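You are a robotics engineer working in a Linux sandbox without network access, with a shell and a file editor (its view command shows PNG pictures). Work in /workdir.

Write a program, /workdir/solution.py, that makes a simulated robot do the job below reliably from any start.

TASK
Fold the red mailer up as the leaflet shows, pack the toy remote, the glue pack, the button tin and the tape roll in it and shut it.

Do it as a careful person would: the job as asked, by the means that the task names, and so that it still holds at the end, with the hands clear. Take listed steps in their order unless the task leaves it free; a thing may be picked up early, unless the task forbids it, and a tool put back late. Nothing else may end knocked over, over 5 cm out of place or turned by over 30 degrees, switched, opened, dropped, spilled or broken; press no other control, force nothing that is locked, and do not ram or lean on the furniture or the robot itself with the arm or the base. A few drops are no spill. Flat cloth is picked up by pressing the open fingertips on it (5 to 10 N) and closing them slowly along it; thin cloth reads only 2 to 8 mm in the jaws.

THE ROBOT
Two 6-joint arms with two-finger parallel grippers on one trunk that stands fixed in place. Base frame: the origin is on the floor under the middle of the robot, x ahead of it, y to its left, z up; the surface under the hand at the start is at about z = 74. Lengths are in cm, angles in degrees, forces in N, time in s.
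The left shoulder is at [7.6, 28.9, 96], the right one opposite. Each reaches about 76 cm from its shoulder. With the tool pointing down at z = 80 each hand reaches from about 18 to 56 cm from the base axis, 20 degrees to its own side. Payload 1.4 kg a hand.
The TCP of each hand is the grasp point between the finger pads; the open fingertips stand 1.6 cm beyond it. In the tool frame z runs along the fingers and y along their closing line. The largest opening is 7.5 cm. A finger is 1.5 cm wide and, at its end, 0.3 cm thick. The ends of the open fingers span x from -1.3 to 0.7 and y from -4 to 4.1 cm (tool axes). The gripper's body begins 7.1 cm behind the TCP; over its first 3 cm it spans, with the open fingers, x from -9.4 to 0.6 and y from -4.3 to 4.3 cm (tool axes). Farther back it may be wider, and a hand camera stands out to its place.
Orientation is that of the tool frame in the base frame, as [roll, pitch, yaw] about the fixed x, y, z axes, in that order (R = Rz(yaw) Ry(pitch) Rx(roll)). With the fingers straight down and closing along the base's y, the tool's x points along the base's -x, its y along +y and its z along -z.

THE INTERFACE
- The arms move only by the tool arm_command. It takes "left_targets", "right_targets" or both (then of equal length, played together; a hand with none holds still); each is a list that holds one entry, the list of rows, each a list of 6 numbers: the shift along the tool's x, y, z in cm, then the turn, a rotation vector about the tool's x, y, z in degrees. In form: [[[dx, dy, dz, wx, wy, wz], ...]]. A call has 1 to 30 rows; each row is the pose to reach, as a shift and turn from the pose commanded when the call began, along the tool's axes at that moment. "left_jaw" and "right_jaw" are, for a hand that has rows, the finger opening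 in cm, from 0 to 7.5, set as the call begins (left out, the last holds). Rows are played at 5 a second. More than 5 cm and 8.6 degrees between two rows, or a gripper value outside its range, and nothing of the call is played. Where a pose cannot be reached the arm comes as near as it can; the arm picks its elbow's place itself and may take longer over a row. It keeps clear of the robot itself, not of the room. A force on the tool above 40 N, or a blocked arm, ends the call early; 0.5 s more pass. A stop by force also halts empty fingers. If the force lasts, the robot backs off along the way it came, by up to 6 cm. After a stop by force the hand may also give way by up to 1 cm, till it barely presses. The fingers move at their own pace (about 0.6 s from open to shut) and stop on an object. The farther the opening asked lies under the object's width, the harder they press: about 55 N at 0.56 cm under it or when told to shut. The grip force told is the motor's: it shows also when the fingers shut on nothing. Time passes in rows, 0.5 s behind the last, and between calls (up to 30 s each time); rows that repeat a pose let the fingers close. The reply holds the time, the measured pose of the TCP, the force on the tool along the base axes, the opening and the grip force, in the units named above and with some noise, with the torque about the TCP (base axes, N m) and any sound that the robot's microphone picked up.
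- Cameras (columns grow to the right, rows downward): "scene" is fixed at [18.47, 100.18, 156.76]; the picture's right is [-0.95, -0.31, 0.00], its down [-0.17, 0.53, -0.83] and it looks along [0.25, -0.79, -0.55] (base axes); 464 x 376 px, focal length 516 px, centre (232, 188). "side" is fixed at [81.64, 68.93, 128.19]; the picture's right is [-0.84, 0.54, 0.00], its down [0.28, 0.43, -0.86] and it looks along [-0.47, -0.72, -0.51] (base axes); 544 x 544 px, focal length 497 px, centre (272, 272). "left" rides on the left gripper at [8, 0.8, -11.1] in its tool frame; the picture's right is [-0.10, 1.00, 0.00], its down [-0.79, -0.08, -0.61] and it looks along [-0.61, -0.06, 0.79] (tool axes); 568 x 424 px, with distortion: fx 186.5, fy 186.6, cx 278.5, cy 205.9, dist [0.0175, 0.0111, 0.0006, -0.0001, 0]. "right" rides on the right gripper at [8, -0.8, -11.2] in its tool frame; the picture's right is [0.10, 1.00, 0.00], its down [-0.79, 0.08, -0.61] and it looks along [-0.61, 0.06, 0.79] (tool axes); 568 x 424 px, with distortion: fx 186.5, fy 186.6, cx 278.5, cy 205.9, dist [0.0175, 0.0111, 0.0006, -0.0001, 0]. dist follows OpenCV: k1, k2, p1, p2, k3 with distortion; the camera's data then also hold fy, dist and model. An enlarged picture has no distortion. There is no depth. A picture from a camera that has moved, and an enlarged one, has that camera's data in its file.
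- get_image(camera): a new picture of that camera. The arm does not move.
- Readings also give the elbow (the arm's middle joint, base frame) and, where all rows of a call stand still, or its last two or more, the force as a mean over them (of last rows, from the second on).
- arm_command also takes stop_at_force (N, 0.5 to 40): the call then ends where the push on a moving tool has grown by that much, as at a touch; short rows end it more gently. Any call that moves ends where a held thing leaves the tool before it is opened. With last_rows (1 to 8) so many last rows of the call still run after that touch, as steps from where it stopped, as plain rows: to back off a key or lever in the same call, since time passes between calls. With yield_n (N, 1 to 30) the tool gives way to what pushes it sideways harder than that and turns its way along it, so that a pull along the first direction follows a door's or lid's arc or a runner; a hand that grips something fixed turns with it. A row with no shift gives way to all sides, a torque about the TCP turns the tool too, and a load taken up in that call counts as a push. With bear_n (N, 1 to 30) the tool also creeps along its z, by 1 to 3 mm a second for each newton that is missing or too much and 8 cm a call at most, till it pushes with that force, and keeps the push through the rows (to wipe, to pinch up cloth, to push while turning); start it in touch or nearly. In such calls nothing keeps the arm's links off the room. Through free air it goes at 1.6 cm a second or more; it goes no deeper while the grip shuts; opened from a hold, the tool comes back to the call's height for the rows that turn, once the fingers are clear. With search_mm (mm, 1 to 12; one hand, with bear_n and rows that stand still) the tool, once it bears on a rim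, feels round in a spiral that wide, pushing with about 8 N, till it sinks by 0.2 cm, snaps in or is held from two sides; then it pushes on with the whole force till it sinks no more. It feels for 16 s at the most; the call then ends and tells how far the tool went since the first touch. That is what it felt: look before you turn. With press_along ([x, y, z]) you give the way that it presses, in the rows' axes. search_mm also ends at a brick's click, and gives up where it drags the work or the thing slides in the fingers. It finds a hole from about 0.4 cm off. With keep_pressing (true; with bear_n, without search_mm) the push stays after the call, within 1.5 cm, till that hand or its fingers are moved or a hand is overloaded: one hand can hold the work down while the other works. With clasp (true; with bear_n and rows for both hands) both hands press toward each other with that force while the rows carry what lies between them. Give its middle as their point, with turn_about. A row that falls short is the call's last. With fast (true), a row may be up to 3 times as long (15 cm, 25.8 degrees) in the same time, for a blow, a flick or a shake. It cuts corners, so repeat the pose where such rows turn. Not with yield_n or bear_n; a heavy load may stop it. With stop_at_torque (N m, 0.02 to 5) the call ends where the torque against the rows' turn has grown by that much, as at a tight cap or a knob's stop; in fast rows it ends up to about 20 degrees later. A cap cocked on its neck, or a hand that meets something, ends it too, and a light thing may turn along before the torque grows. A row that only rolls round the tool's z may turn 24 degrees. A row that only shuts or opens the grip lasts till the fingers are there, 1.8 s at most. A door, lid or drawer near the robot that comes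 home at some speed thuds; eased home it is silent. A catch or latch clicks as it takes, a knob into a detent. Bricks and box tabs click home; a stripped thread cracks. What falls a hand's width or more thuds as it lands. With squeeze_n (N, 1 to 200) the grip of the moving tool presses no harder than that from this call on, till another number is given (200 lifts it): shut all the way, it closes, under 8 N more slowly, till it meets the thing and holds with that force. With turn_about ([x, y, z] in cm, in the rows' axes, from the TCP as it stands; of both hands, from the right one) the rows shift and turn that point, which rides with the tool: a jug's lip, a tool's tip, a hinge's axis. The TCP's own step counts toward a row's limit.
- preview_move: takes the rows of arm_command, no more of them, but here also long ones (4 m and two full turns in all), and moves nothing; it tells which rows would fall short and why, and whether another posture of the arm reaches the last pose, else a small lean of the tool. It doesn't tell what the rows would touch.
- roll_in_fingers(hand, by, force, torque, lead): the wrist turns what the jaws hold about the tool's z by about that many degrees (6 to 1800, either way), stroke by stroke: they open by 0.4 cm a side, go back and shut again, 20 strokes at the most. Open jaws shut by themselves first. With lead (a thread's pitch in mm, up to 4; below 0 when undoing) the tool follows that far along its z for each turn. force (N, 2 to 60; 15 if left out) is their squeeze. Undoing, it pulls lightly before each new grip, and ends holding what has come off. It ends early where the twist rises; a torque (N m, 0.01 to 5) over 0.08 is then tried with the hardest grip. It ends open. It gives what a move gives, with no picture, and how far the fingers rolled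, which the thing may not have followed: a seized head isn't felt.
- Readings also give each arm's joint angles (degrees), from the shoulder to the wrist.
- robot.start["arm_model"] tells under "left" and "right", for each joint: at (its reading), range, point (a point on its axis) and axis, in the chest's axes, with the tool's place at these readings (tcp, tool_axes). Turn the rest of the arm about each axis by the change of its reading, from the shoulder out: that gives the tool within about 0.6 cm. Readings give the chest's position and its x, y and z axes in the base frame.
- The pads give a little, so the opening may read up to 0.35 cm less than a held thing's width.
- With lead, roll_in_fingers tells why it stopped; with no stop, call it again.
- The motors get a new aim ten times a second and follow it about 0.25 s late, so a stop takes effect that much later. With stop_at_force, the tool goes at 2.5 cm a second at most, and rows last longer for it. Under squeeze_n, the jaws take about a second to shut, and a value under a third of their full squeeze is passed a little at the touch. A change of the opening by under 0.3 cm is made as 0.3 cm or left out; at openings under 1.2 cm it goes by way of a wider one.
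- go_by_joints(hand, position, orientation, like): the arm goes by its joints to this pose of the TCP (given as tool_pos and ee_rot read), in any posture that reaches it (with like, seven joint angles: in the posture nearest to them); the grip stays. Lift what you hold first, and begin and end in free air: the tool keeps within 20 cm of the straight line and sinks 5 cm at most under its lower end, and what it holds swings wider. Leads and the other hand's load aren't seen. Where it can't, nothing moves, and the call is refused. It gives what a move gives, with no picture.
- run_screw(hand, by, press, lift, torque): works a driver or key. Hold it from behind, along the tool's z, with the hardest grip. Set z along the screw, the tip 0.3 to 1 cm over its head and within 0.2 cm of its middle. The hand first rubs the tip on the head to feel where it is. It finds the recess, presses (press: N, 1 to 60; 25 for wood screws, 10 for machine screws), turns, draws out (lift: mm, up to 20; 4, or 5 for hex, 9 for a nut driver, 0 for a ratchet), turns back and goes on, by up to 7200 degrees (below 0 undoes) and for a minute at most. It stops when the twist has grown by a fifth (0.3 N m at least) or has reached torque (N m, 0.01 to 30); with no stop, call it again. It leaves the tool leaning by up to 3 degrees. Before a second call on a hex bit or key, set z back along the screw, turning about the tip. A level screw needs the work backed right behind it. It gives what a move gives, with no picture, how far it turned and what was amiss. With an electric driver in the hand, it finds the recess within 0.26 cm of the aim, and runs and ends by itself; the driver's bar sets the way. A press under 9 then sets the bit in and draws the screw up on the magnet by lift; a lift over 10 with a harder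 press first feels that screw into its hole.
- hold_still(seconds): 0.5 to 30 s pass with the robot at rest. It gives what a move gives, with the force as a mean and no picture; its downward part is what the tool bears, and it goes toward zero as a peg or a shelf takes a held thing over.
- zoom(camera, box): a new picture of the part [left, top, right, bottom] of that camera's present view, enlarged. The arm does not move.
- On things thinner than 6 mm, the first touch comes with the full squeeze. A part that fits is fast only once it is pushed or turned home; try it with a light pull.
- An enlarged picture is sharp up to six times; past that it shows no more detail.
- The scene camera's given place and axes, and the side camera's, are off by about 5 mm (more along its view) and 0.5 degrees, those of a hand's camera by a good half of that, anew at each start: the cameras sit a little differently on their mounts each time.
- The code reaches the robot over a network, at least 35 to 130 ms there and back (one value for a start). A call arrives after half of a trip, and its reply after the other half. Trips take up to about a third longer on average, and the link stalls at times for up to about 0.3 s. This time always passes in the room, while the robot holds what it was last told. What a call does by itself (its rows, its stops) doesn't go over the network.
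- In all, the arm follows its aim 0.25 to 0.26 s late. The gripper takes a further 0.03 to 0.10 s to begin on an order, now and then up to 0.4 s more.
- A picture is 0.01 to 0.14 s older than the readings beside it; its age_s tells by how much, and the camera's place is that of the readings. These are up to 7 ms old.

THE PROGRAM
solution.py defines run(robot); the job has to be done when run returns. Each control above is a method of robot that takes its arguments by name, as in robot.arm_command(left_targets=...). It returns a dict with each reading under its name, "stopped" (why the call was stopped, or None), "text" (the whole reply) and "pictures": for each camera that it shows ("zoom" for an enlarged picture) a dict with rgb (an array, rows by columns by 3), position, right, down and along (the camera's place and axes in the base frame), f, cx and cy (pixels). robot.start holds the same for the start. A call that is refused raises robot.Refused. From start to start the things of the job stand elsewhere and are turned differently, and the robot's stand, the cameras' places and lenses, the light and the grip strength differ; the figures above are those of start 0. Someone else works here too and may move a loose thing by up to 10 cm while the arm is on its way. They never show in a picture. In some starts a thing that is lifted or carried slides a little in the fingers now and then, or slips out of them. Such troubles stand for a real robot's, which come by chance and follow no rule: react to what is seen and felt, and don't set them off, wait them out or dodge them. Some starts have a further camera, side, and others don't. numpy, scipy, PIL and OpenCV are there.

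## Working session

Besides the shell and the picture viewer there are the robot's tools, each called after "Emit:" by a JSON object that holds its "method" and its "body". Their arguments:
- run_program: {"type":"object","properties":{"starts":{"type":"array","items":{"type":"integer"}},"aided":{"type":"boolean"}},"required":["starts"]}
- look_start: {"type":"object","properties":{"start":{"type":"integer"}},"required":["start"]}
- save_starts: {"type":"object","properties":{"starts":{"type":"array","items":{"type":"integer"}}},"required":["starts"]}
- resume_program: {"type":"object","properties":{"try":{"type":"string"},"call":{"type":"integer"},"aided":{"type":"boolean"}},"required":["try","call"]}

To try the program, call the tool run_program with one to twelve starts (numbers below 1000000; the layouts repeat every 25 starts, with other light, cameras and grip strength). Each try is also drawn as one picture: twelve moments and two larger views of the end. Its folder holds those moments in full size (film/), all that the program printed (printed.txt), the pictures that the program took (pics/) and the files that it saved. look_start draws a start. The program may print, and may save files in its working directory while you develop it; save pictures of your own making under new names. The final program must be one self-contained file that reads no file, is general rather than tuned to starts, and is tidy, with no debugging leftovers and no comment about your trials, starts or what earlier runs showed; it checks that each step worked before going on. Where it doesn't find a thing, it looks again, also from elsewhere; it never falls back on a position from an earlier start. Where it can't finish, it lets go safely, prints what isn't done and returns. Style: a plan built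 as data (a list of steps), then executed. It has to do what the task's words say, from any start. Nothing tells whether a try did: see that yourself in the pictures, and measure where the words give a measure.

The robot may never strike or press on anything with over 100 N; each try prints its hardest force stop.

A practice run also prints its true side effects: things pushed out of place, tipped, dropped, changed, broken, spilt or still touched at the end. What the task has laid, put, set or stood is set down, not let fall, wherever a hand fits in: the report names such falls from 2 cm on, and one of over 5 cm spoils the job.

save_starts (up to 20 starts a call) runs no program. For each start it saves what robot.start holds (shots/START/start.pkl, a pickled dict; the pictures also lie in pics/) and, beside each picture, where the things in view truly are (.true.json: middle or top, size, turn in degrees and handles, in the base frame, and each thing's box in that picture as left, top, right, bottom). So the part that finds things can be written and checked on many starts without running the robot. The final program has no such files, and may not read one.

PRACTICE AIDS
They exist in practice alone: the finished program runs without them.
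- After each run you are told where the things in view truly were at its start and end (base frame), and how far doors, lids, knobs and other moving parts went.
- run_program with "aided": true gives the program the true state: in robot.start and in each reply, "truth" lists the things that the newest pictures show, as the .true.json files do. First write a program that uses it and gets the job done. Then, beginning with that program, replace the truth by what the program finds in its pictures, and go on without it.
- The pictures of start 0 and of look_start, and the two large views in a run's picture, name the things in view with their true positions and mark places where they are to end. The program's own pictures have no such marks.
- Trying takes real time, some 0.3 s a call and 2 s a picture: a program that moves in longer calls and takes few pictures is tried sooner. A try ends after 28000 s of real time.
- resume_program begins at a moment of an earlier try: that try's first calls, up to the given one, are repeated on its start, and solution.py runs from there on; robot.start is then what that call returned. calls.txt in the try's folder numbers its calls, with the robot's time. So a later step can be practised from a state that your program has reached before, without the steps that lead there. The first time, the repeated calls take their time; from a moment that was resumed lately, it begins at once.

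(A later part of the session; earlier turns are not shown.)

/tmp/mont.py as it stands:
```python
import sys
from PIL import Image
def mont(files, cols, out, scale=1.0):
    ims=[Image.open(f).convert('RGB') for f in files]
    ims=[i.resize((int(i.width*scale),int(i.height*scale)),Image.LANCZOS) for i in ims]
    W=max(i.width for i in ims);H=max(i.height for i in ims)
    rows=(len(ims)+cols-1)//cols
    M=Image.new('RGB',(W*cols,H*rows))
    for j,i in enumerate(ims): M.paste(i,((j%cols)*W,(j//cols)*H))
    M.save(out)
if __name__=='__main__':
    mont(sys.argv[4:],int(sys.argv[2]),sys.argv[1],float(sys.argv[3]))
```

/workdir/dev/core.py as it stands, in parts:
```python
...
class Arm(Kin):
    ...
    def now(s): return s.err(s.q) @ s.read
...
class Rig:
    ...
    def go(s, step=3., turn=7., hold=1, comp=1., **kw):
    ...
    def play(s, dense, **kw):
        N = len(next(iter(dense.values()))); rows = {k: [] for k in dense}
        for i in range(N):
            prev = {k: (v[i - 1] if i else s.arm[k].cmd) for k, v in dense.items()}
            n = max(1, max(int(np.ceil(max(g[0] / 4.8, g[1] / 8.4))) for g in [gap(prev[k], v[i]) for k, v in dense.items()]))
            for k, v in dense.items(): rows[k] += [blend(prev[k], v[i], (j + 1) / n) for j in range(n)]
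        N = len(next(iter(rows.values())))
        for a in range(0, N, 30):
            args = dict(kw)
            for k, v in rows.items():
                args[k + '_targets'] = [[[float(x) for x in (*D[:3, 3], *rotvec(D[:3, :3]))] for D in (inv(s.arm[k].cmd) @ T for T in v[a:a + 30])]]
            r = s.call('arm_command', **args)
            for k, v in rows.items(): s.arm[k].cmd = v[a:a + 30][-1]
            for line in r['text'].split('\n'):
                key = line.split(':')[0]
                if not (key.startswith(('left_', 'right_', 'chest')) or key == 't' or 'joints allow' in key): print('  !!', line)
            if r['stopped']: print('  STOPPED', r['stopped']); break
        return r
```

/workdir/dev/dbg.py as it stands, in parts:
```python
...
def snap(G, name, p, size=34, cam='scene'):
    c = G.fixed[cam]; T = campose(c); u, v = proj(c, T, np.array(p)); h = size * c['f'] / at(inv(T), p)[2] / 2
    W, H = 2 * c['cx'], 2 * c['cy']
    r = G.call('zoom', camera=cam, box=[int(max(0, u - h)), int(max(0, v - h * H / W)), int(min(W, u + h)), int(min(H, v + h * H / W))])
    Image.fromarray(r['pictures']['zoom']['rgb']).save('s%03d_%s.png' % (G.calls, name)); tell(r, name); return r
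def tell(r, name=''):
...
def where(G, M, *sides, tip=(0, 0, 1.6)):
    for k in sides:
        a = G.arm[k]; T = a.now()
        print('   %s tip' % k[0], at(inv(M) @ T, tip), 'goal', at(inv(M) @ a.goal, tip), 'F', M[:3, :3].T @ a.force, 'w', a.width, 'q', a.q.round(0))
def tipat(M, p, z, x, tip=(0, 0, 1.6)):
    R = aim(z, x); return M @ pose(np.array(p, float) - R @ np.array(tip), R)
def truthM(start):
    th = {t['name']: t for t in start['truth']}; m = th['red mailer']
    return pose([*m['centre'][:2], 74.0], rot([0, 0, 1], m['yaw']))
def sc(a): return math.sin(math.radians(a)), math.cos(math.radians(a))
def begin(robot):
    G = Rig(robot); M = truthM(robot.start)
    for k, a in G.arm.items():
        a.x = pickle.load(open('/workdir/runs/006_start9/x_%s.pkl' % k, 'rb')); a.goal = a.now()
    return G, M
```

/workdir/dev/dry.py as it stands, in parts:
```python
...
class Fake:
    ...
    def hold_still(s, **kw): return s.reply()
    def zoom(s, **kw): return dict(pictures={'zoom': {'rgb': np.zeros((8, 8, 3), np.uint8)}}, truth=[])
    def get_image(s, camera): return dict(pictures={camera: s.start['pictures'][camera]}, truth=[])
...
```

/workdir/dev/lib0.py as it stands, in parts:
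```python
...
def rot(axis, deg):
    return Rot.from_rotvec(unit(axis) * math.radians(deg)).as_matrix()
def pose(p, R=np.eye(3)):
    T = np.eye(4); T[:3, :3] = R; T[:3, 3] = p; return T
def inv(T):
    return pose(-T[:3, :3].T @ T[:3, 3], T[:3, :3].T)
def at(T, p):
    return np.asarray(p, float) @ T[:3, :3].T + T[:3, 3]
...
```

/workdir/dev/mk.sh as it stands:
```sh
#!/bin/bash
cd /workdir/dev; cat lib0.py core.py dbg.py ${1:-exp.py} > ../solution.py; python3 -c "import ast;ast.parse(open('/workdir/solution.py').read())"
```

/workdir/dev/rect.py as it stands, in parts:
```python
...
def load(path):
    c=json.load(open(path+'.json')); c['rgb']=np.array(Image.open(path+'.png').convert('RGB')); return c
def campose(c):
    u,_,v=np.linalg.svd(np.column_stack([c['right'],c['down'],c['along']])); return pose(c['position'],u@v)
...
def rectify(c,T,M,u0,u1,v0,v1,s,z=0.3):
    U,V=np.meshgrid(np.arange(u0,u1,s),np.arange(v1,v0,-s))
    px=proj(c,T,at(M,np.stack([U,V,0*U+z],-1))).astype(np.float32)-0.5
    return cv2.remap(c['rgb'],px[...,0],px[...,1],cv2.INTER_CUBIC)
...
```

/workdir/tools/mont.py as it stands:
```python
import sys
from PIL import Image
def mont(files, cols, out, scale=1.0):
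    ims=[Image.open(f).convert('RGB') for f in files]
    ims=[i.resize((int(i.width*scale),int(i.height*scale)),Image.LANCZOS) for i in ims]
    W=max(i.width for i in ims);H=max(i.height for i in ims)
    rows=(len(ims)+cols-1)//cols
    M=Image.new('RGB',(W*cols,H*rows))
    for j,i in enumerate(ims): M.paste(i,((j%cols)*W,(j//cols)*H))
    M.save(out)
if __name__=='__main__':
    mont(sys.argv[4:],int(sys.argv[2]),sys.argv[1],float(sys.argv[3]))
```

View /tmp/a.png

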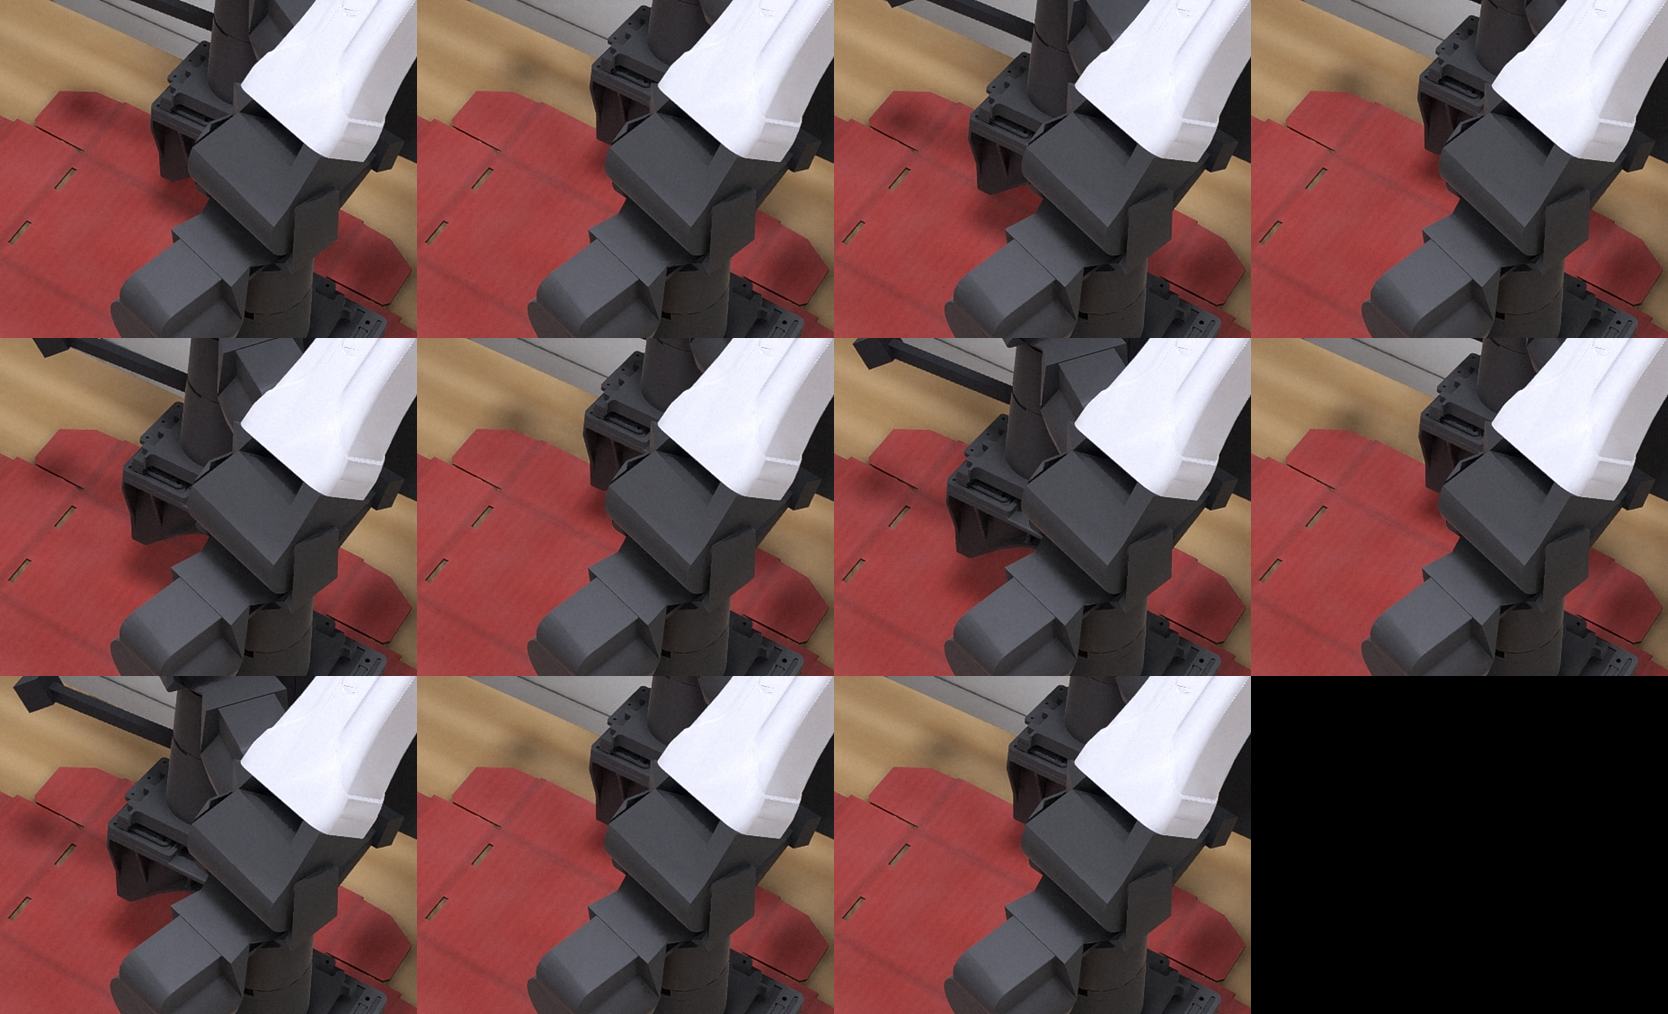

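```bash
cd /workdir/dev; cat > exp.py <<'EOF'
def run(robot):
    G, M = begin(robot)
    L = lambda z: tipat(M, [-11.5, 1, z], [0, 0, -1], [0, -1, 0])
    G.go(left=L(8)); G.go(left=[L(1), L(-5)], step=1)
    jaw = 4; tip = (0, -jaw / 2, 1.6); s, c = sc(15)
    def R(u, z): return tipat(M, [u, 0, z], [-s, 0, -c], [0, -1, 0], tip)
    see = lambda n: snap(G, n, at(M, [15, 0, 4]), size=26, cam='scene')
    G.go(right=[R(24, 10), R(24, 1.5)], right_jaw=jaw)
    G.go(right=R(24, -0.3), step=0.5); G.go(right=R(20.7, -0.3), step=0.5)
    def arc(a0, a1, r): return [R(10.8 + r * sc(a)[1], 0.15 + r * sc(a)[0]) for a in np.linspace(a0, a1, 8)]
    for a0, a1 in ((2, 20), (20, 35), (35, 50)):
        G.go(right=arc(a0, a1, 10.0), step=0.4); where(G, M, 'right', tip=tip); see('a%d' % a1)
    G.go(right=[R(25, 11)], step=1); see('free')
    jaw = 4; tip = (0, jaw / 2, 1.6); s, c = sc(5)
    def F(v, z): return tipat(M, [1, v, z], [0, s, -c], [1, 0, 0], tip)
    see = lambda n: snap(G, n, at(M, [0, -7, 3]), size=40, cam='side')
    G.go(right=[R(20, 16), F(-13, 12), F(-12.5, 1.5)])
    G.go(right=F(-12.5, -0.4), step=0.5); where(G, M, 'right', tip=tip)
    G.go(right=F(-7, -0.4), step=0.5); where(G, M, 'right', tip=tip)
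    for a in (8, 16, 24, 32, 45):
        s_, c_ = sc(a); G.go(right=F(-5.4 - 1.6 * c_, 0.6 + 1.6 * s_ + 0.04 * a), step=0.2); where(G, M, 'right', tip=tip)
    see('up')
    G.go(right=F(-13, 6), step=1); see('free')
EOF
./mk.sh; python3 dry.py 9 | grep IK
```

```text
(no output)
```

Emit:
{"method": "run_program", "body": {"starts": [9], "aided": true}}

```text
start 9: the program ran to its end; ended at 43 s after 24 calls; force stops 0; side effects: mailer is still touched; mailer left side is still touched; picture: runs/011_start9/film.png
truly, at the start (base frame, cm): red mailer middle [42.2, 4.6, 74.1], turned -92.0 degrees; toy remote middle [46.3, 36.3, 75.7], turned -5.0 degrees; red mailer inside top [42.6, 4.6, 74.3], turned -92.0 degrees; glue pack middle [49.2, -38.2, 75.8], turned -130.0 degrees; button tin middle [39.8, -32.4, 75.8], turned -122.0 degrees; tape roll middle [33.4, 37.8, 75.7], turned 83.0 degrees; red mailer right front ear middle [33.6, -8.0, 74.1], turned to -0.0 degrees (shut 90.0, open 0.0); red mailer right wall top middle [41.7, -12.4, 74.1], turned to 0.0 degrees (shut 90.0, open 0.0); red mailer right outer wall middle [41.8, -9.2, 74.1], turned to -0.0 degrees (shut 90.0, open 0.0); red mailer right inner wall middle [41.5, -15.6, 74.1], turned to 0.0 degrees (shut 90.0, open 0.0); red mailer left front ear middle [34.5, 17.7, 74.1], turned to -0.0 degrees (shut 90.0, open 0.0); red mailer front wall middle [34.0, 4.9, 74.1], turned to -0.0 degrees (shut 90.0, open 0.0); red mailer right back ear middle [50.0, -8.6, 74.1], turned to 0.0 degrees (shut 90.0, open 0.0); red mailer left outer wall middle [42.7, 18.3, 74.1], turned to -0.0 degrees (shut 90.0, open 0.0); red mailer left wall top middle [42.8, 21.6, 74.1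], turned to 0.0 degrees (shut 90.0, open 0.0); red mailer left inner wall middle [42.9, 24.7, 74.1], turned to 0.0 degrees (shut 90.0, open 0.0)
truly, at the end (base frame, cm): red mailer middle [42.2, 4.6, 74.1], turned -92.0 degrees; toy remote middle [46.3, 36.3, 75.7], turned -5.0 degrees; red mailer inside top [42.6, 4.6, 74.3], turned -92.0 degrees; glue pack middle [49.2, -38.2, 75.8], turned -130.0 degrees; button tin middle [39.8, -32.4, 75.8], turned -122.0 degrees; tape roll middle [33.4, 37.8, 75.7], turned 83.0 degrees; red mailer left outer wall middle [42.7, 18.3, 74.1], turned to -0.0 degrees (shut 90.0, open 0.0); red mailer left wall top middle [42.8, 21.6, 74.1], turned to 0.3 degrees (shut 90.0, open 0.0); red mailer left back ear middle [50.8, 17.2, 74.2], turned to 0.0 degrees (shut 90.0, open 0.0); red mailer left inner wall middle [42.9, 24.7, 74.2], turned to -0.0 degrees (shut 90.0, open 0.0); red mailer left front ear middle [34.5, 17.7, 74.2], turned to 0.0 degrees (shut 90.0, open 0.0); red mailer back wall middle [50.6, 4.3, 74.2], turned to 0.0 degrees (shut 90.0, open 0.0); red mailer front wall middle [34.0, 4.9, 74.2], turned to 0.0 degrees (shut 90.0, open 0.0); red mailer left lid wing middle [59.1, 15.8, 74.2], turned to 0.0 degrees (shut 90.0, open 0.0); red mailer lid middle [58.7, 4.0, 74.2], turned to -0.0 degrees (shut 90.0, open 0.0); red mailer right front ear middle [33.6, -8.0, 74.2], turned to 0.0 degrees (shut 90.0, open 0.0)
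truly, parts that move: red mailer right front ear turns from 90 (shut) to 0 (open) degrees: -0 at the start, -0 to -0 on the way, 0 at the end; red mailer right wall top turns from 90 (shut) to 0 (open) degrees: 0 at the start, 0 to 13.6 on the way, 3.4 at the end; red mailer right outer wall turns from 90 (shut) to 0 (open) degrees: -0 at the start, -0 to 14.1 on the way, 0 at the end; red mailer right inner wall turns from 90 (shut) to 0 (open) degrees: 0 at the start, -1.6 to 12.6 on the way, -1.6 at the end; red mailer left front ear turns from 90 (shut) to 0 (open) degrees: -0 at the start, -0 to -0 on the way, 0 at the end; red mailer front wall turns from 90 (shut) to 0 (open) degrees: -0 at the start, -0 to -0 on the way, 0 at the end; red mailer right back ear turns from 90 (shut) to 0 (open) degrees: 0 at the start, 0 to 0 on the way, 0 at the end; red mailer left outer wall turns from 90 (shut) to 0 (open) degrees: -0 at the start, -0 to -0 on the way, -0 at the end
   r tip [21.82  0.03  3.11] goal [20.2  -0.    3.57] F [ 4.17  1.05 -3.  ] w 4.03 q [14. 41. 94. 42. 77. 18.]
  [a20] RIW=7 RWT=7 ROW=8 [([42.2, 4.6, 74.1], -92.0, 0)]
   r tip [20.74  0.02  5.44] goal [18.99 -0.    5.89] F [ 4.4   0.15 -2.8 ] w 4.03 q [16. 40. 91. 47. 78. 20.]
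  [a35] RIW=13 RWT=14 ROW=14 [([42.2, 4.6, 74.1], -92.0, 0)]
   r tip [17.73 -0.01  7.36] goal [17.23 -0.    7.81] F [ 0.29  0.41 -2.9 ] w 4.0 q [19. 39. 87. 50. 76. 23.]
  [a50] RWT=3 RIW=-2 [([42.2, 4.6, 74.1], -92.0, 0)]
  [free] RIW=-2 RWT=3 [([42.2, 4.6, 74.1], -92.0, 0)]
  !! right hand out of reach, approached as far as the arm can: row 15 (row 15: the arm would meet the other arm; short by 1.5 cm and 6.0 degrees)
   r tip [  2.83 -11.19  11.16] goal [  1.  -12.5  -0.4] F [0.39 0.21 2.  ] w 4.0 q [ 53.  40.  75.  62.  92. -22.]
   r tip [ 3.65 -5.87 11.04] goal [ 1.  -7.  -0.4] F [ 6.04 -6.89 -0.6 ] w 4.0 q [ 47.  47.  64.  66.  92. -28.]
   r tip [ 3.26 -5.38 13.3 ] goal [ 1.   -6.98  1.14] F [ 3.2  -2.89 -2.5 ] w 4.0 q [ 47.  47.  59.  70.  92. -28.]
   r tip [ 3.37 -5.35 13.71] goal [ 1.   -6.94  1.68] F [ 2.04 -4.03 -2.9 ] w 4.0 q [ 47.  47.  58.  71.  92. -28.]
   r tip [ 3.43 -5.36 14.22] goal [ 1.   -6.86  2.21] F [ 2.02 -3.53 -1.9 ] w 4.0 q [ 47.  47.  57.  72.  92. -28.]
   r tip [ 3.37 -5.24 14.82] goal [ 1.   -6.76  2.73] F [ 3.31 -3.09 -2.7 ] w 4.0 q [ 46.  47.  55.  73.  92. -28.]
   r tip [ 3.31 -4.97 16.3 ] goal [ 1.   -6.53  3.53] F [ 4.82 -6.24 -2.8 ] w 4.0 q [ 46.  47.  52.  76.  92. -29.]
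  [up]  [([42.2, 4.6, 74.1], -92.0, 0)]
  !! right hand out of reach, approached as far as the arm can: row 6 (row 6: the arm would meet the other arm; short by 1.2 cm and 0.0 degrees)
  [free]  [([42.2, 4.6, 74.1], -92.0, 0)]
```

```bash
cd /workdir; D=$(ls -d runs/* | tail -1); python3 tools/mont.py /tmp/a.png 3 0.9 $D/s*.png
```

```text
(no output)
```

View /tmp/a.png

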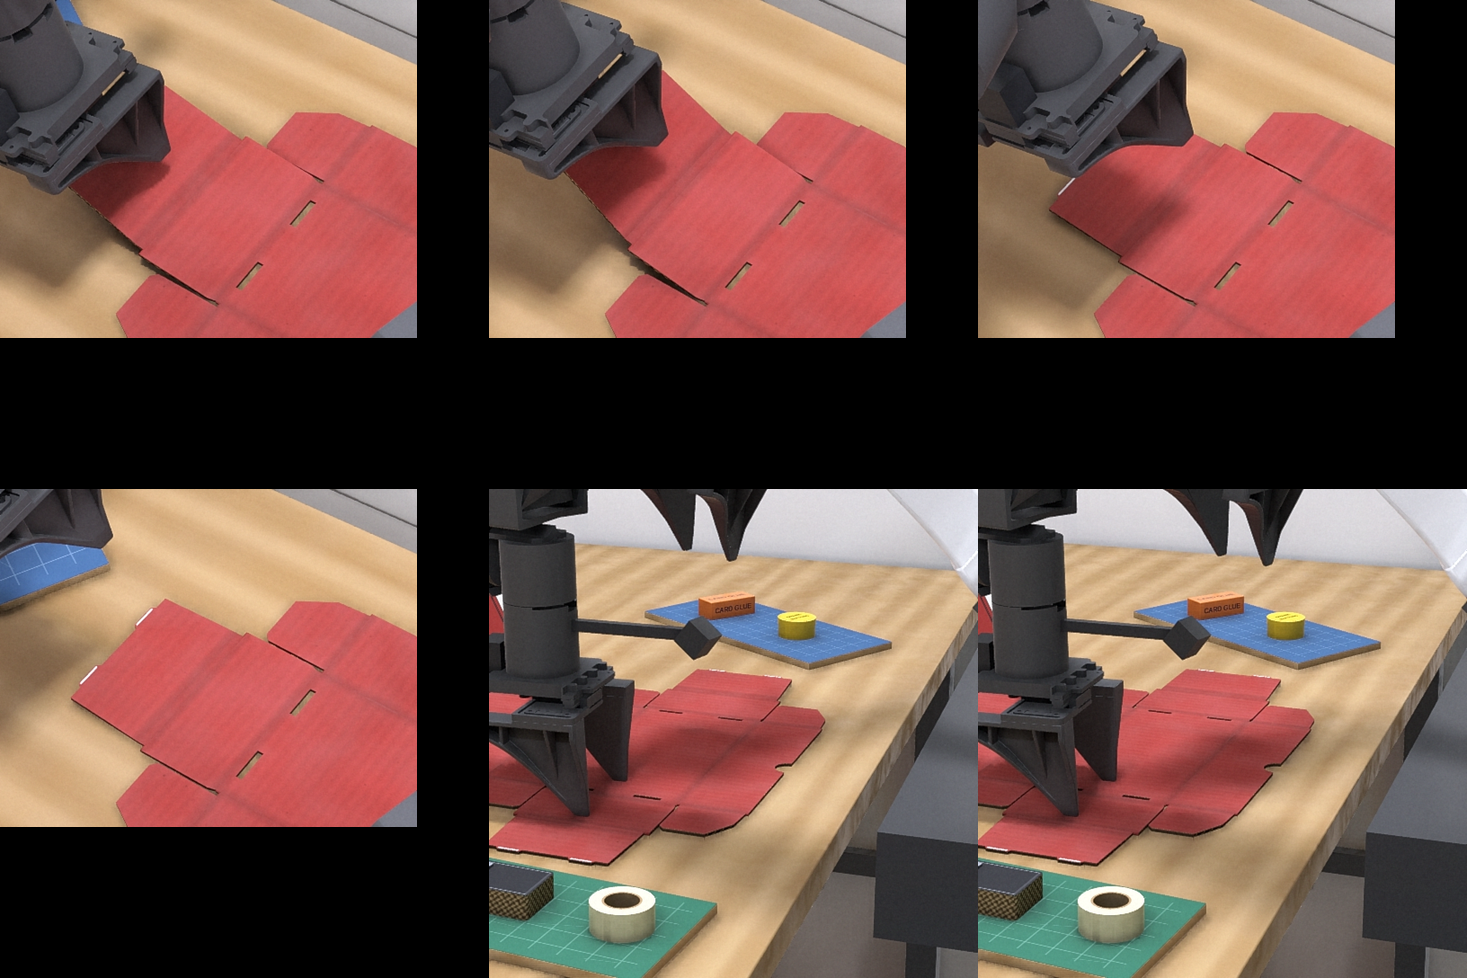

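```bash
cd /workdir/dev; cat > top.py <<'EOF'
from rect import *
ims=[]
for s in range(25):
    d=pickle.load(open(f'../shots/{s}/start.pkl','rb')); c=d['pictures']['scene']
    M=pose([0,0,74],rot([0,0,1],-90)); b=(-60,60,12,92,0.32)
    im=rectify(c,campose(c),M,*b,z=0.1)
    for x in (20,40,60,80):
        y=int((92-x)/0.32); cv2.line(im,(0,y),(374,y),(0,255,255),1); cv2.putText(im,str(x),(0,y-2),0,0.35,(0,0,0),1)
    for u in (-25,0,25): cv2.line(im,(int((u+60)/0.32),0),(int((u+60)/0.32),250),(0,255,255),1)
    cv2.putText(im,str(s),(330,20),0,0.7,(255,0,255),2); ims.append(im)
Image.fromarray(np.vstack([np.hstack(ims[i:i+5]) for i in range(0,25,5)])).save('/tmp/a.png')
EOF
python3 top.py
```

```text
(no output)
```

View /tmp/a.png

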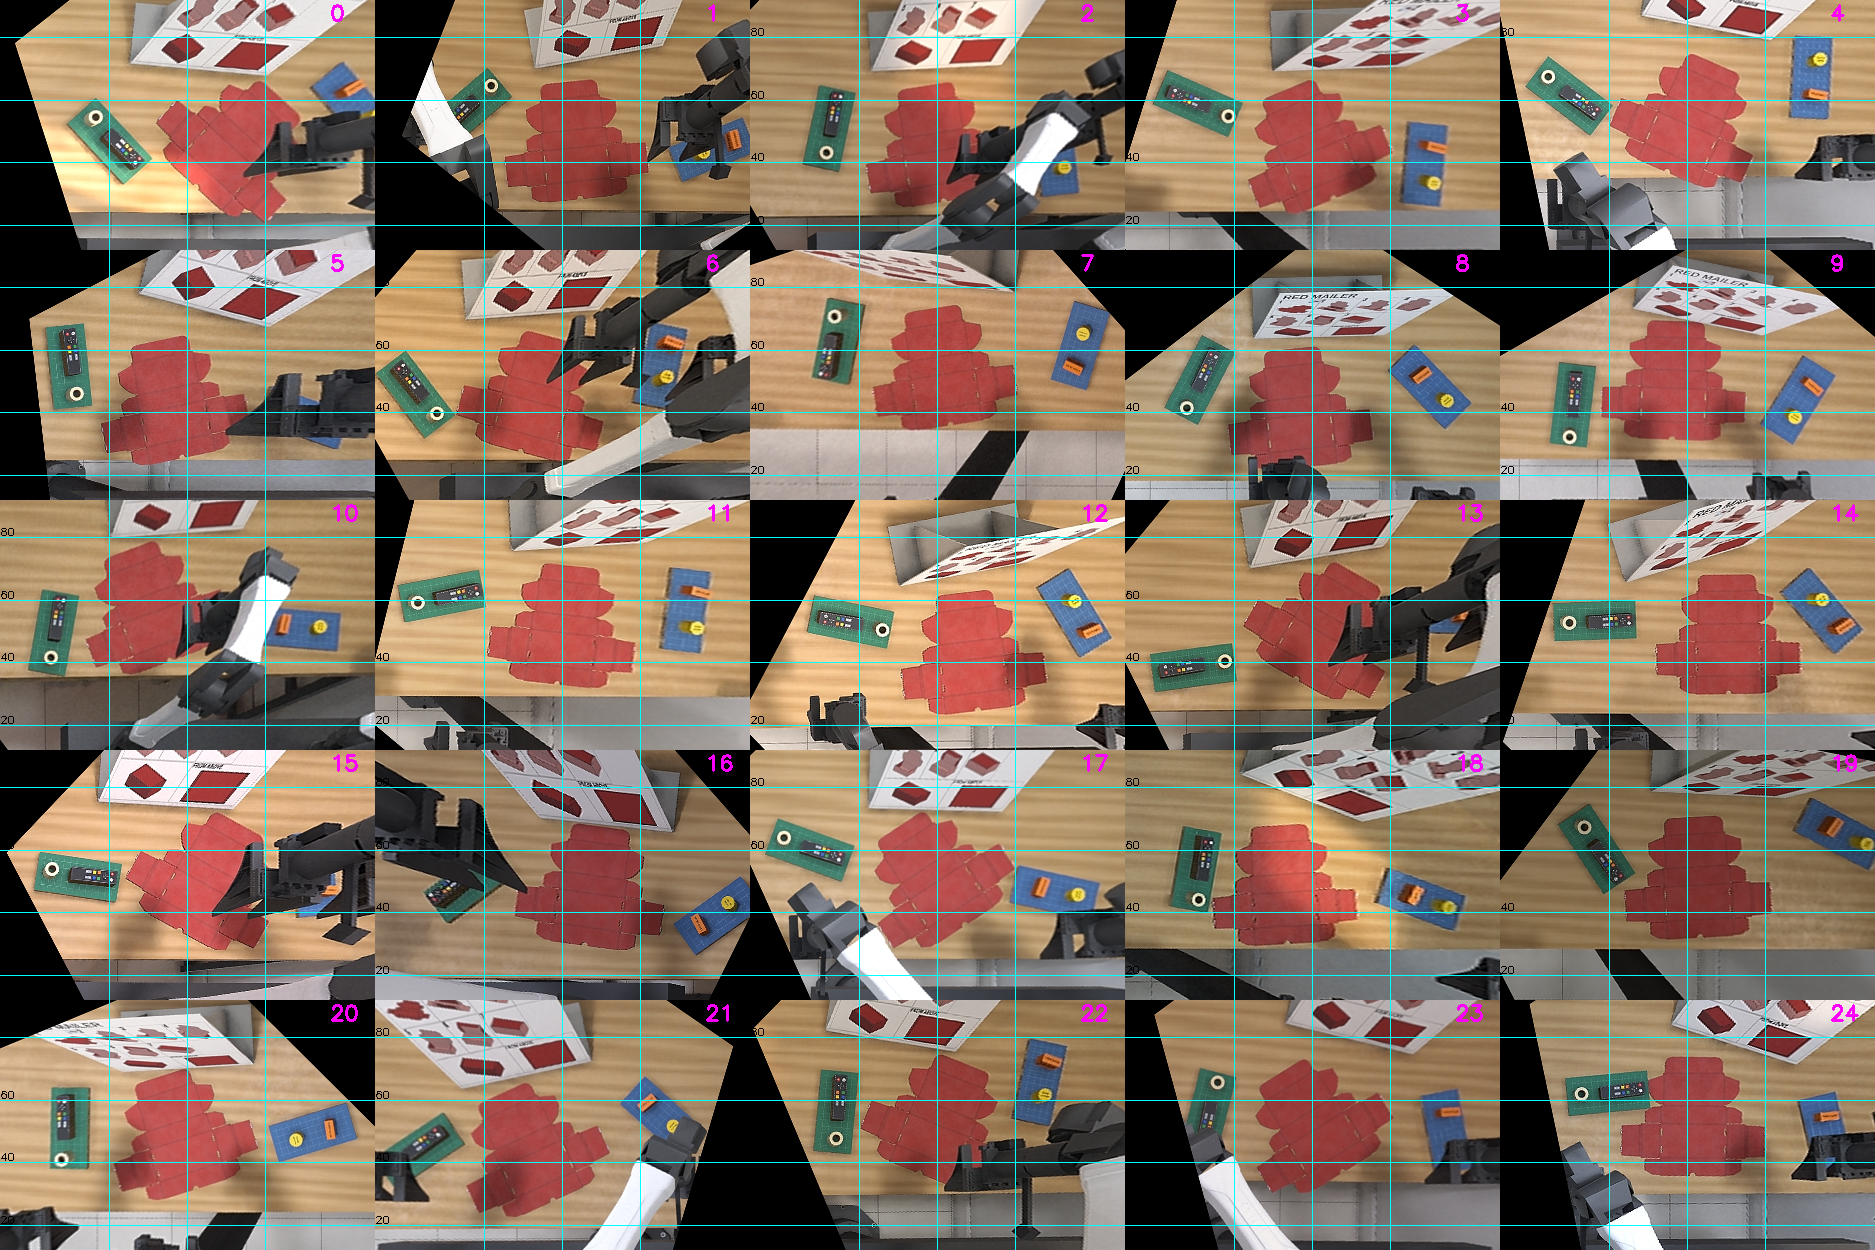

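```bash
cd /workdir/dev; python3 - <<'EOF'
s=open('core.py').read()
s=s.replace("""            if r['stopped']: print('  STOPPED', r['stopped']); break""","""            short = [k for k in rows if any(key.startswith(k + ' hand out of reach') for key in r)]
            for k in (rows if r['stopped'] else short):
                b = s.arm[k]; b.cmd = b.read.copy(); b.goal = b.now(); b.qd = b.q.copy()
            if r['stopped']: print('  STOPPED', r['stopped']); break
            if short: break""")
open('core.py','w').write(s)
EOF
cat > exp.py <<'EOF'
def run(robot):
    G, M = begin(robot)
    s2, c2 = sc(30)
    L = lambda z: tipat(M, [-2, -1, z], [s2, 0, -c2], [0, -1, 0])
    G.go(left=L(8), left_jaw=0); G.go(left=[L(1), L(-6)], step=1); where(G, M, 'left')
    # front wall
    jaw = 3; tip = (0, jaw / 2, 1.6); s, c = sc(8)
    def F(v, z): return tipat(M, [3, v, z], rot([0, 1, 0], 25) @ [0, s, -c], [1, 0, 0], (0.5, jaw / 2, 1.6))
    see = lambda n: snap(G, n, at(M, [0, -7, 3]), size=36, cam='side')
    G.go(right=[F(-13, 8), F(-12.5, 1.5)], right_jaw=jaw)
    G.go(right=F(-12.5, -0.5), step=0.5); where(G, M, 'right', tip=tip)
    G.go(right=F(-7, -0.5), step=0.5); where(G, M, 'right', tip=tip)
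    for a in (8, 16, 24, 32, 45, 60):
        s_, c_ = sc(a); G.go(right=F(-5.4 - 1.6 * c_, 1.6 * s_ + 0.04 * a), step=0.2); where(G, M, 'right', tip=tip)
        if a in (16, 32, 60): see('up')
    G.go(right=F(-13, 6), step=1); see('free')
    # ear
    jaw = 4; tip = (0, -jaw / 2, 1.6); s, c = sc(10)
    def R(u, z): return tipat(M, [u, -7.5, z], [-s, 0, -c], [0, -1, 0], tip)
    see = lambda n: snap(G, n, at(M, [12, -6, 3]), size=24, cam='scene')
    G.go(right=[R(17, 8), R(16.5, 1.5)], right_jaw=jaw)
    G.go(right=R(16.5, -0.3), step=0.5); G.go(right=R(12.5, -0.3), step=0.5); where(G, M, 'right', tip=tip)
    for a in (10, 20, 30, 45, 60):
        s_, c_ = sc(a); G.go(right=R(10.5 + 2.0 * c_, 0.3 + 2.6 * s_), step=0.2); where(G, M, 'right', tip=tip)
        if a in (30, 60): see('e%d' % a)
    G.go(right=[R(16, 4)], step=1); see('free')
EOF
./mk.sh; python3 dry.py 9 | grep IK
```

```text
(no output)
```

Emit:
{"method": "run_program", "body": {"starts": [9], "aided": true}}

```text
start 9: the program ran to its end; ended at 46 s after 28 calls; force stops 0; side effects: mailer is still touched; picture: runs/012_start9/film.png
truly, at the start (base frame, cm): red mailer middle [42.2, 4.6, 74.1], turned -92.0 degrees; toy remote middle [46.3, 36.3, 75.7], turned -5.0 degrees; red mailer inside top [42.6, 4.6, 74.3], turned -92.0 degrees; glue pack middle [49.2, -38.2, 75.8], turned -130.0 degrees; button tin middle [39.8, -32.4, 75.8], turned -122.0 degrees; tape roll middle [33.4, 37.8, 75.7], turned 83.0 degrees; red mailer right front ear middle [33.6, -8.0, 74.1], turned to -0.0 degrees (shut 90.0, open 0.0); red mailer right wall top middle [41.7, -12.4, 74.1], turned to 0.0 degrees (shut 90.0, open 0.0); red mailer right outer wall middle [41.8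, -9.2, 74.1], turned to -0.0 degrees (shut 90.0, open 0.0); red mailer right inner wall middle [41.5, -15.6, 74.1], turned to 0.0 degrees (shut 90.0, open 0.0); red mailer left front ear middle [34.5, 17.7, 74.1], turned to -0.0 degrees (shut 90.0, open 0.0); red mailer front wall middle [34.0, 4.9, 74.1], turned to -0.0 degrees (shut 90.0, open 0.0); red mailer right back ear middle [50.0, -8.6, 74.1], turned to 0.0 degrees (shut 90.0, open 0.0); red mailer left outer wall middle [42.7, 18.3, 74.1], turned to -0.0 degrees (shut 90.0, open 0.0); red mailer left wall top middle [42.8, 21.6, 74.1], turned to 0.0 degrees (shut 90.0, open 0.0); red mailer left inner wall middle [42.9, 24.7, 74.1], turned to 0.0 degrees (shut 90.0, open 0.0)
truly, at the end (base frame, cm): red mailer middle [43.5, 2.7, 74.1], turned -91.0 degrees; toy remote middle [46.3, 36.3, 75.7], turned -5.0 degrees; red mailer inside top [43.9, 2.7, 74.3], turned -91.0 degrees; glue pack middle [49.2, -38.2, 75.8], turned -130.0 degrees; button tin middle [39.8, -32.4, 75.8], turned -122.0 degrees; tape roll middle [33.4, 37.8, 75.7], turned 83.0 degrees; red mailer right front ear middle [35.0, -10.0, 74.2], turned to 0.0 degrees (shut 90.0, open 0.0); red mailer front wall middle [35.2, 2.9, 74.1], turned to 0.0 degrees (shut 90.0, open 0.0); red mailer back wall middle [51.8, 2.5, 74.1], turned to -0.0 degrees (shut 90.0, open 0.0); red mailer right outer wall middle [43.2, -11.1, 74.2], turned to 0.1 degrees (shut 90.0, open 0.0); red mailer left outer wall middle [43.9, 16.4, 74.2], turned to 0.0 degrees (shut 90.0, open 0.0); red mailer right wall top middle [43.1, -14.3, 74.2], turned to -0.0 degrees (shut 90.0, open 0.0); red mailer left front ear middle [35.7, 15.8, 74.2], turned to 0.0 degrees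 (shut 90.0, open 0.0); red mailer right inner wall middle [43.0, -17.5, 74.2], turned to -0.0 degrees (shut 90.0, open 0.0); red mailer left back ear middle [52.0, 15.3, 74.2], turned to 0.1 degrees (shut 90.0, open 0.0); red mailer left wall top middle [44.0, 19.7, 74.2], turned to -0.0 degrees (shut 90.0, open 0.0)
truly, parts that move: red mailer right front ear turns from 90 (shut) to 0 (open) degrees: -0 at the start, -0 to -0 on the way, 0 at the end; red mailer right wall top turns from 90 (shut) to 0 (open) degrees: 0 at the start, 0 to 0 on the way, -0 at the end; red mailer right outer wall turns from 90 (shut) to 0 (open) degrees: -0 at the start, -0 to 0.1 on the way, 0.1 at the end; red mailer right inner wall turns from 90 (shut) to 0 (open) degrees: 0 at the start, 0 to 0 on the way, -0 at the end; red mailer left front ear turns from 90 (shut) to 0 (open) degrees: -0 at the start, -0 to -0 on the way, 0 at the end; red mailer front wall turns from 90 (shut) to 0 (open) degrees: -0 at the start, -0 to 0.7 on the way, 0 at the end; red mailer right back ear turns from 90 (shut) to 0 (open) degrees: 0 at the start, 0 to 0 on the way, 0 at the end; red mailer left outer wall turns from 90 (shut) to 0 (open) degrees: -0 at the start, -0 to 0.1 on the way, 0 at the end
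   l tip [-0.46 -0.45 -0.26] goal [-2. -1. -6.] F [-8.93 -4.91 23.1 ] w 0.0 q [18. 54. 91. 25. 52. 20.]
   r tip [  2.82 -12.86   0.01] goal [  2.55 -12.53  -0.29] F [ 1.12 -0.56  7.6 ] w 2.95 q [ 52.  32. 120.   4.  80. -35.]
   r tip [  2.38 -10.25   0.08] goal [ 2.55 -7.03 -0.29] F [  4.87 -10.44  10.3 ] w 2.95 q [ 47.  37. 110.  12.  74. -39.]
   r tip [ 2.75 -9.7   0.31] goal [ 2.55 -7.02  0.75] F [-0.13 -1.91 -2.5 ] w 2.95 q [ 46.  37. 110.  13.  74. -40.]
   r tip [ 2.75 -9.66  0.35] goal [ 2.55 -6.97  1.29] F [-1.25 -4.35 -3.6 ] w 2.99 q [ 46.  37. 110.  13.  74. -40.]
  [up]  [([43.5, 2.7, 74.1], -91.0, 0)]
   r tip [ 2.7  -7.5   1.58] goal [ 2.55 -6.89  1.82] F [ 0.65 -1.28 -3.4 ] w 2.95 q [ 45.  36. 108.  13.  77. -41.]
   r tip [ 2.5  -7.23  1.93] goal [ 2.55 -6.79  2.33] F [-0.69 -0.22 -2.9 ] w 2.95 q [ 45.  36. 108.  13.  77. -41.]
  [up] FW=1 [([43.5, 2.7, 74.1], -91.0, 0)]
   r tip [ 2.35 -6.97  2.91] goal [ 2.55 -6.56  3.14] F [-0.03 -2.   -3.7 ] w 2.95 q [ 45.  34. 107.  14.  77. -41.]
   r tip [ 2.45 -6.58  3.69] goal [ 2.55 -6.23  3.99] F [-0.29 -0.31 -3.5 ] w 2.95 q [ 45.  34. 106.  16.  77. -42.]
  [up] FW=1 [([43.5, 2.7, 74.1], -91.0, 0)]
  [free] FW=1 [([43.5, 2.7, 74.1], -91.0, 0)]
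   r tip [14.55 -7.79  0.14] goal [12.5 -7.5 -0.3] F [ 6.07 -4.69  6.  ] w 4.0 q [ 31.  40. 105.  34.  84.  35.]
   r tip [13.1  -7.6   0.42] goal [12.47 -7.5   0.75] F [ 0.88  0.53 -2.8 ] w 3.96 q [ 32.  39. 104.  32.  82.  36.]
   r tip [12.89 -7.31  0.87] goal [12.38 -7.5   1.19] F [ 0.19  0.31 -2.9 ] w 3.96 q [ 32.  39. 104.  32.  82.  36.]
   r tip [12.71 -7.29  1.26] goal [12.23 -7.5   1.6 ] F [ 0.35  1.41 -3.1 ] w 3.96 q [ 32.  38. 104.  33.  82.  36.]
  [e30]  [([43.5, 2.7, 74.1], -91.0, 0)]
   r tip [12.39 -7.35  1.83] goal [11.91 -7.5   2.14] F [ 1.8  -0.04 -3.1 ] w 3.96 q [ 32.  38. 103.  34.  81.  36.]
   r tip [11.95 -7.34  2.22] goal [11.5  -7.5   2.55] F [ 1.6  -0.04 -2.2 ] w 3.96 q [ 33.  38. 102.  35.  81.  37.]
  [e60]  [([43.5, 2.7, 74.1], -91.0, 0)]
  [free]  [([43.5, 2.7, 74.1], -91.0, 0)]
```

```bash
cd /workdir; D=$(ls -d runs/* | tail -1); head -8 $D/printed.txt; python3 tools/mont.py /tmp/a.png 4 0.8 $D/s*.png
```

```text
   l tip [-0.46 -0.45 -0.26] goal [-2. -1. -6.] F [-8.93 -4.91 23.1 ] w 0.0 q [18. 54. 91. 25. 52. 20.]
   r tip [  2.82 -12.86   0.01] goal [  2.55 -12.53  -0.29] F [ 1.12 -0.56  7.6 ] w 2.95 q [ 52.  32. 120.   4.  80. -35.]
   r tip [  2.38 -10.25   0.08] goal [ 2.55 -7.03 -0.29] F [  4.87 -10.44  10.3 ] w 2.95 q [ 47.  37. 110.  12.  74. -39.]
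   r tip [ 2.75 -9.7   0.31] goal [ 2.55 -7.02  0.75] F [-0.13 -1.91 -2.5 ] w 2.95 q [ 46.  37. 110.  13.  74. -40.]
   r tip [ 2.75 -9.66  0.35] goal [ 2.55 -6.97  1.29] F [-1.25 -4.35 -3.6 ] w 2.99 q [ 46.  37. 110.  13.  74. -40.]
  [up]  [([43.5, 2.7, 74.1], -91.0, 0)]
   r tip [ 2.7  -7.5   1.58] goal [ 2.55 -6.89  1.82] F [ 0.65 -1.28 -3.4 ] w 2.95 q [ 45.  36. 108.  13.  77. -41.]
   r tip [ 2.5  -7.23  1.93] goal [ 2.55 -6.79  2.33] F [-0.69 -0.22 -2.9 ] w 2.95 q [ 45.  36. 108.  13.  77. -41.]
```

View /tmp/a.png

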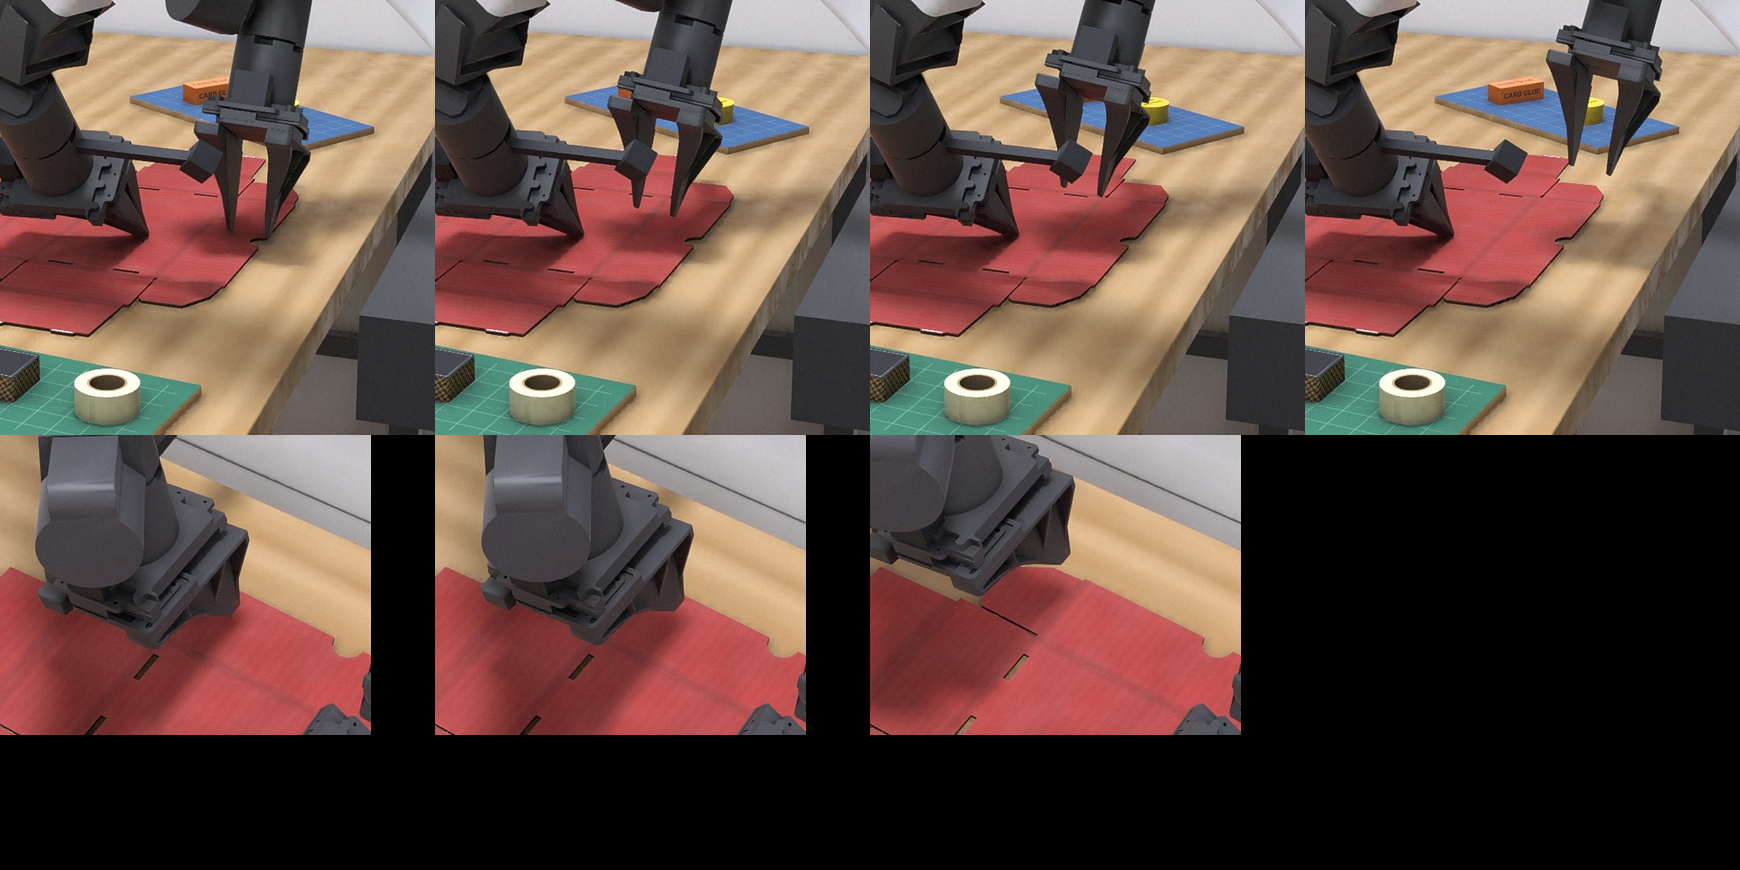

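```bash
cd /workdir/dev; cat > exp.py <<'EOF'
def run(robot):
    G, M = begin(robot)
    L = lambda z, v=0: tipat(M, [-5, -3 + v, z], [0, 0, -1], [0, -1, 0])
    G.go(left=L(8)); G.go(left=[L(1), L(-4)], step=1); where(G, M, 'left')
    jaw = 4; tip = (0, -jaw / 2, 1.6); s, c = sc(15)
    def R(u, z): return tipat(M, [u, -7.5, z], [-s, 0, -c], [0, -1, 0], tip)
    see = lambda n: snap(G, n, at(M, [12, -6, 3]), size=24, cam='scene')
    G.go(right=[R(17, 8), R(16.5, 1.5)], right_jaw=jaw)
    G.go(right=R(16.5, -0.3), step=0.5); G.go(right=R(12.5, -0.3), step=0.5); where(G, M, 'right', tip=tip)
    for a in (10, 20, 30, 45, 60, 75):
        s_, c_ = sc(a); G.go(right=R(10.5 + 2.0 * c_, 0.3 + 3.2 * s_), step=0.2); where(G, M, 'right', tip=tip)
        if a in (20, 45, 75): see('e%d' % a)
    G.go(right=[R(12, 7), R(18, 9)], step=1); see('free')
    # drag toward the table's edge
    G.go(left=[L(-1), L(3)]); L = lambda z, v=0: tipat(M, [-4, 3 + v, z], [0, 0, -1], [0, -1, 0])
    G.go(left=[L(3), L(-1.2)], step=1); G.go(left=L(-1.2, -9.5), step=1, hold=3); where(G, M, 'left')
    r = snap(G, 'drag', at(M, [0, -12, 0]), size=50)
    M = truthM(r); p = at(inv(M) @ G.arm['left'].now(), [0, 0, 1.6])
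    G.go(left=[tipat(M, [p[0], p[1], 3], [0, 0, -1], [0, -1, 0])])
    L = lambda z: tipat(M, [-12.5, 2, z], [0, 0, -1], [0, -1, 0])
    G.go(left=L(3)); G.go(left=L(-4), step=1)
    jaw = 0; tip = (0, 0, 1.6); s, c = sc(25)
    def F(v, z): return tipat(M, [5, v, z], rot([0, 1, 0], 15) @ [0, s, -c], [1, 0, 0])
    see = lambda n: snap(G, n, at(M, [0, -7, 3]), size=36, cam='side')
    G.go(right=[F(-13, 8), F(-12.5, -2.5)], right_jaw=0); G.go(right=F(-10, -2.5), step=0.5); where(G, M, 'right'); see('under')
    for v, z in ((-9.3, 0), (-8.2, 1.5), (-7, 2.5), (-5.5, 3), (-4, 3), (-2.5, 3)):
        G.go(right=F(v, z), step=0.4); where(G, M, 'right'); see('v')
        if z > 2:
            G.go(right=F(-10, 1), step=1); see('free')
EOF
./mk.sh; sed -i 's/np.zeros((8, 8, 3), np.uint8)}}, truth=\[\])/np.zeros((8, 8, 3), np.uint8)}}, truth=s.start["truth"])/' dry.py; python3 dry.py 9 | grep IK
```

```text
(no output)
```

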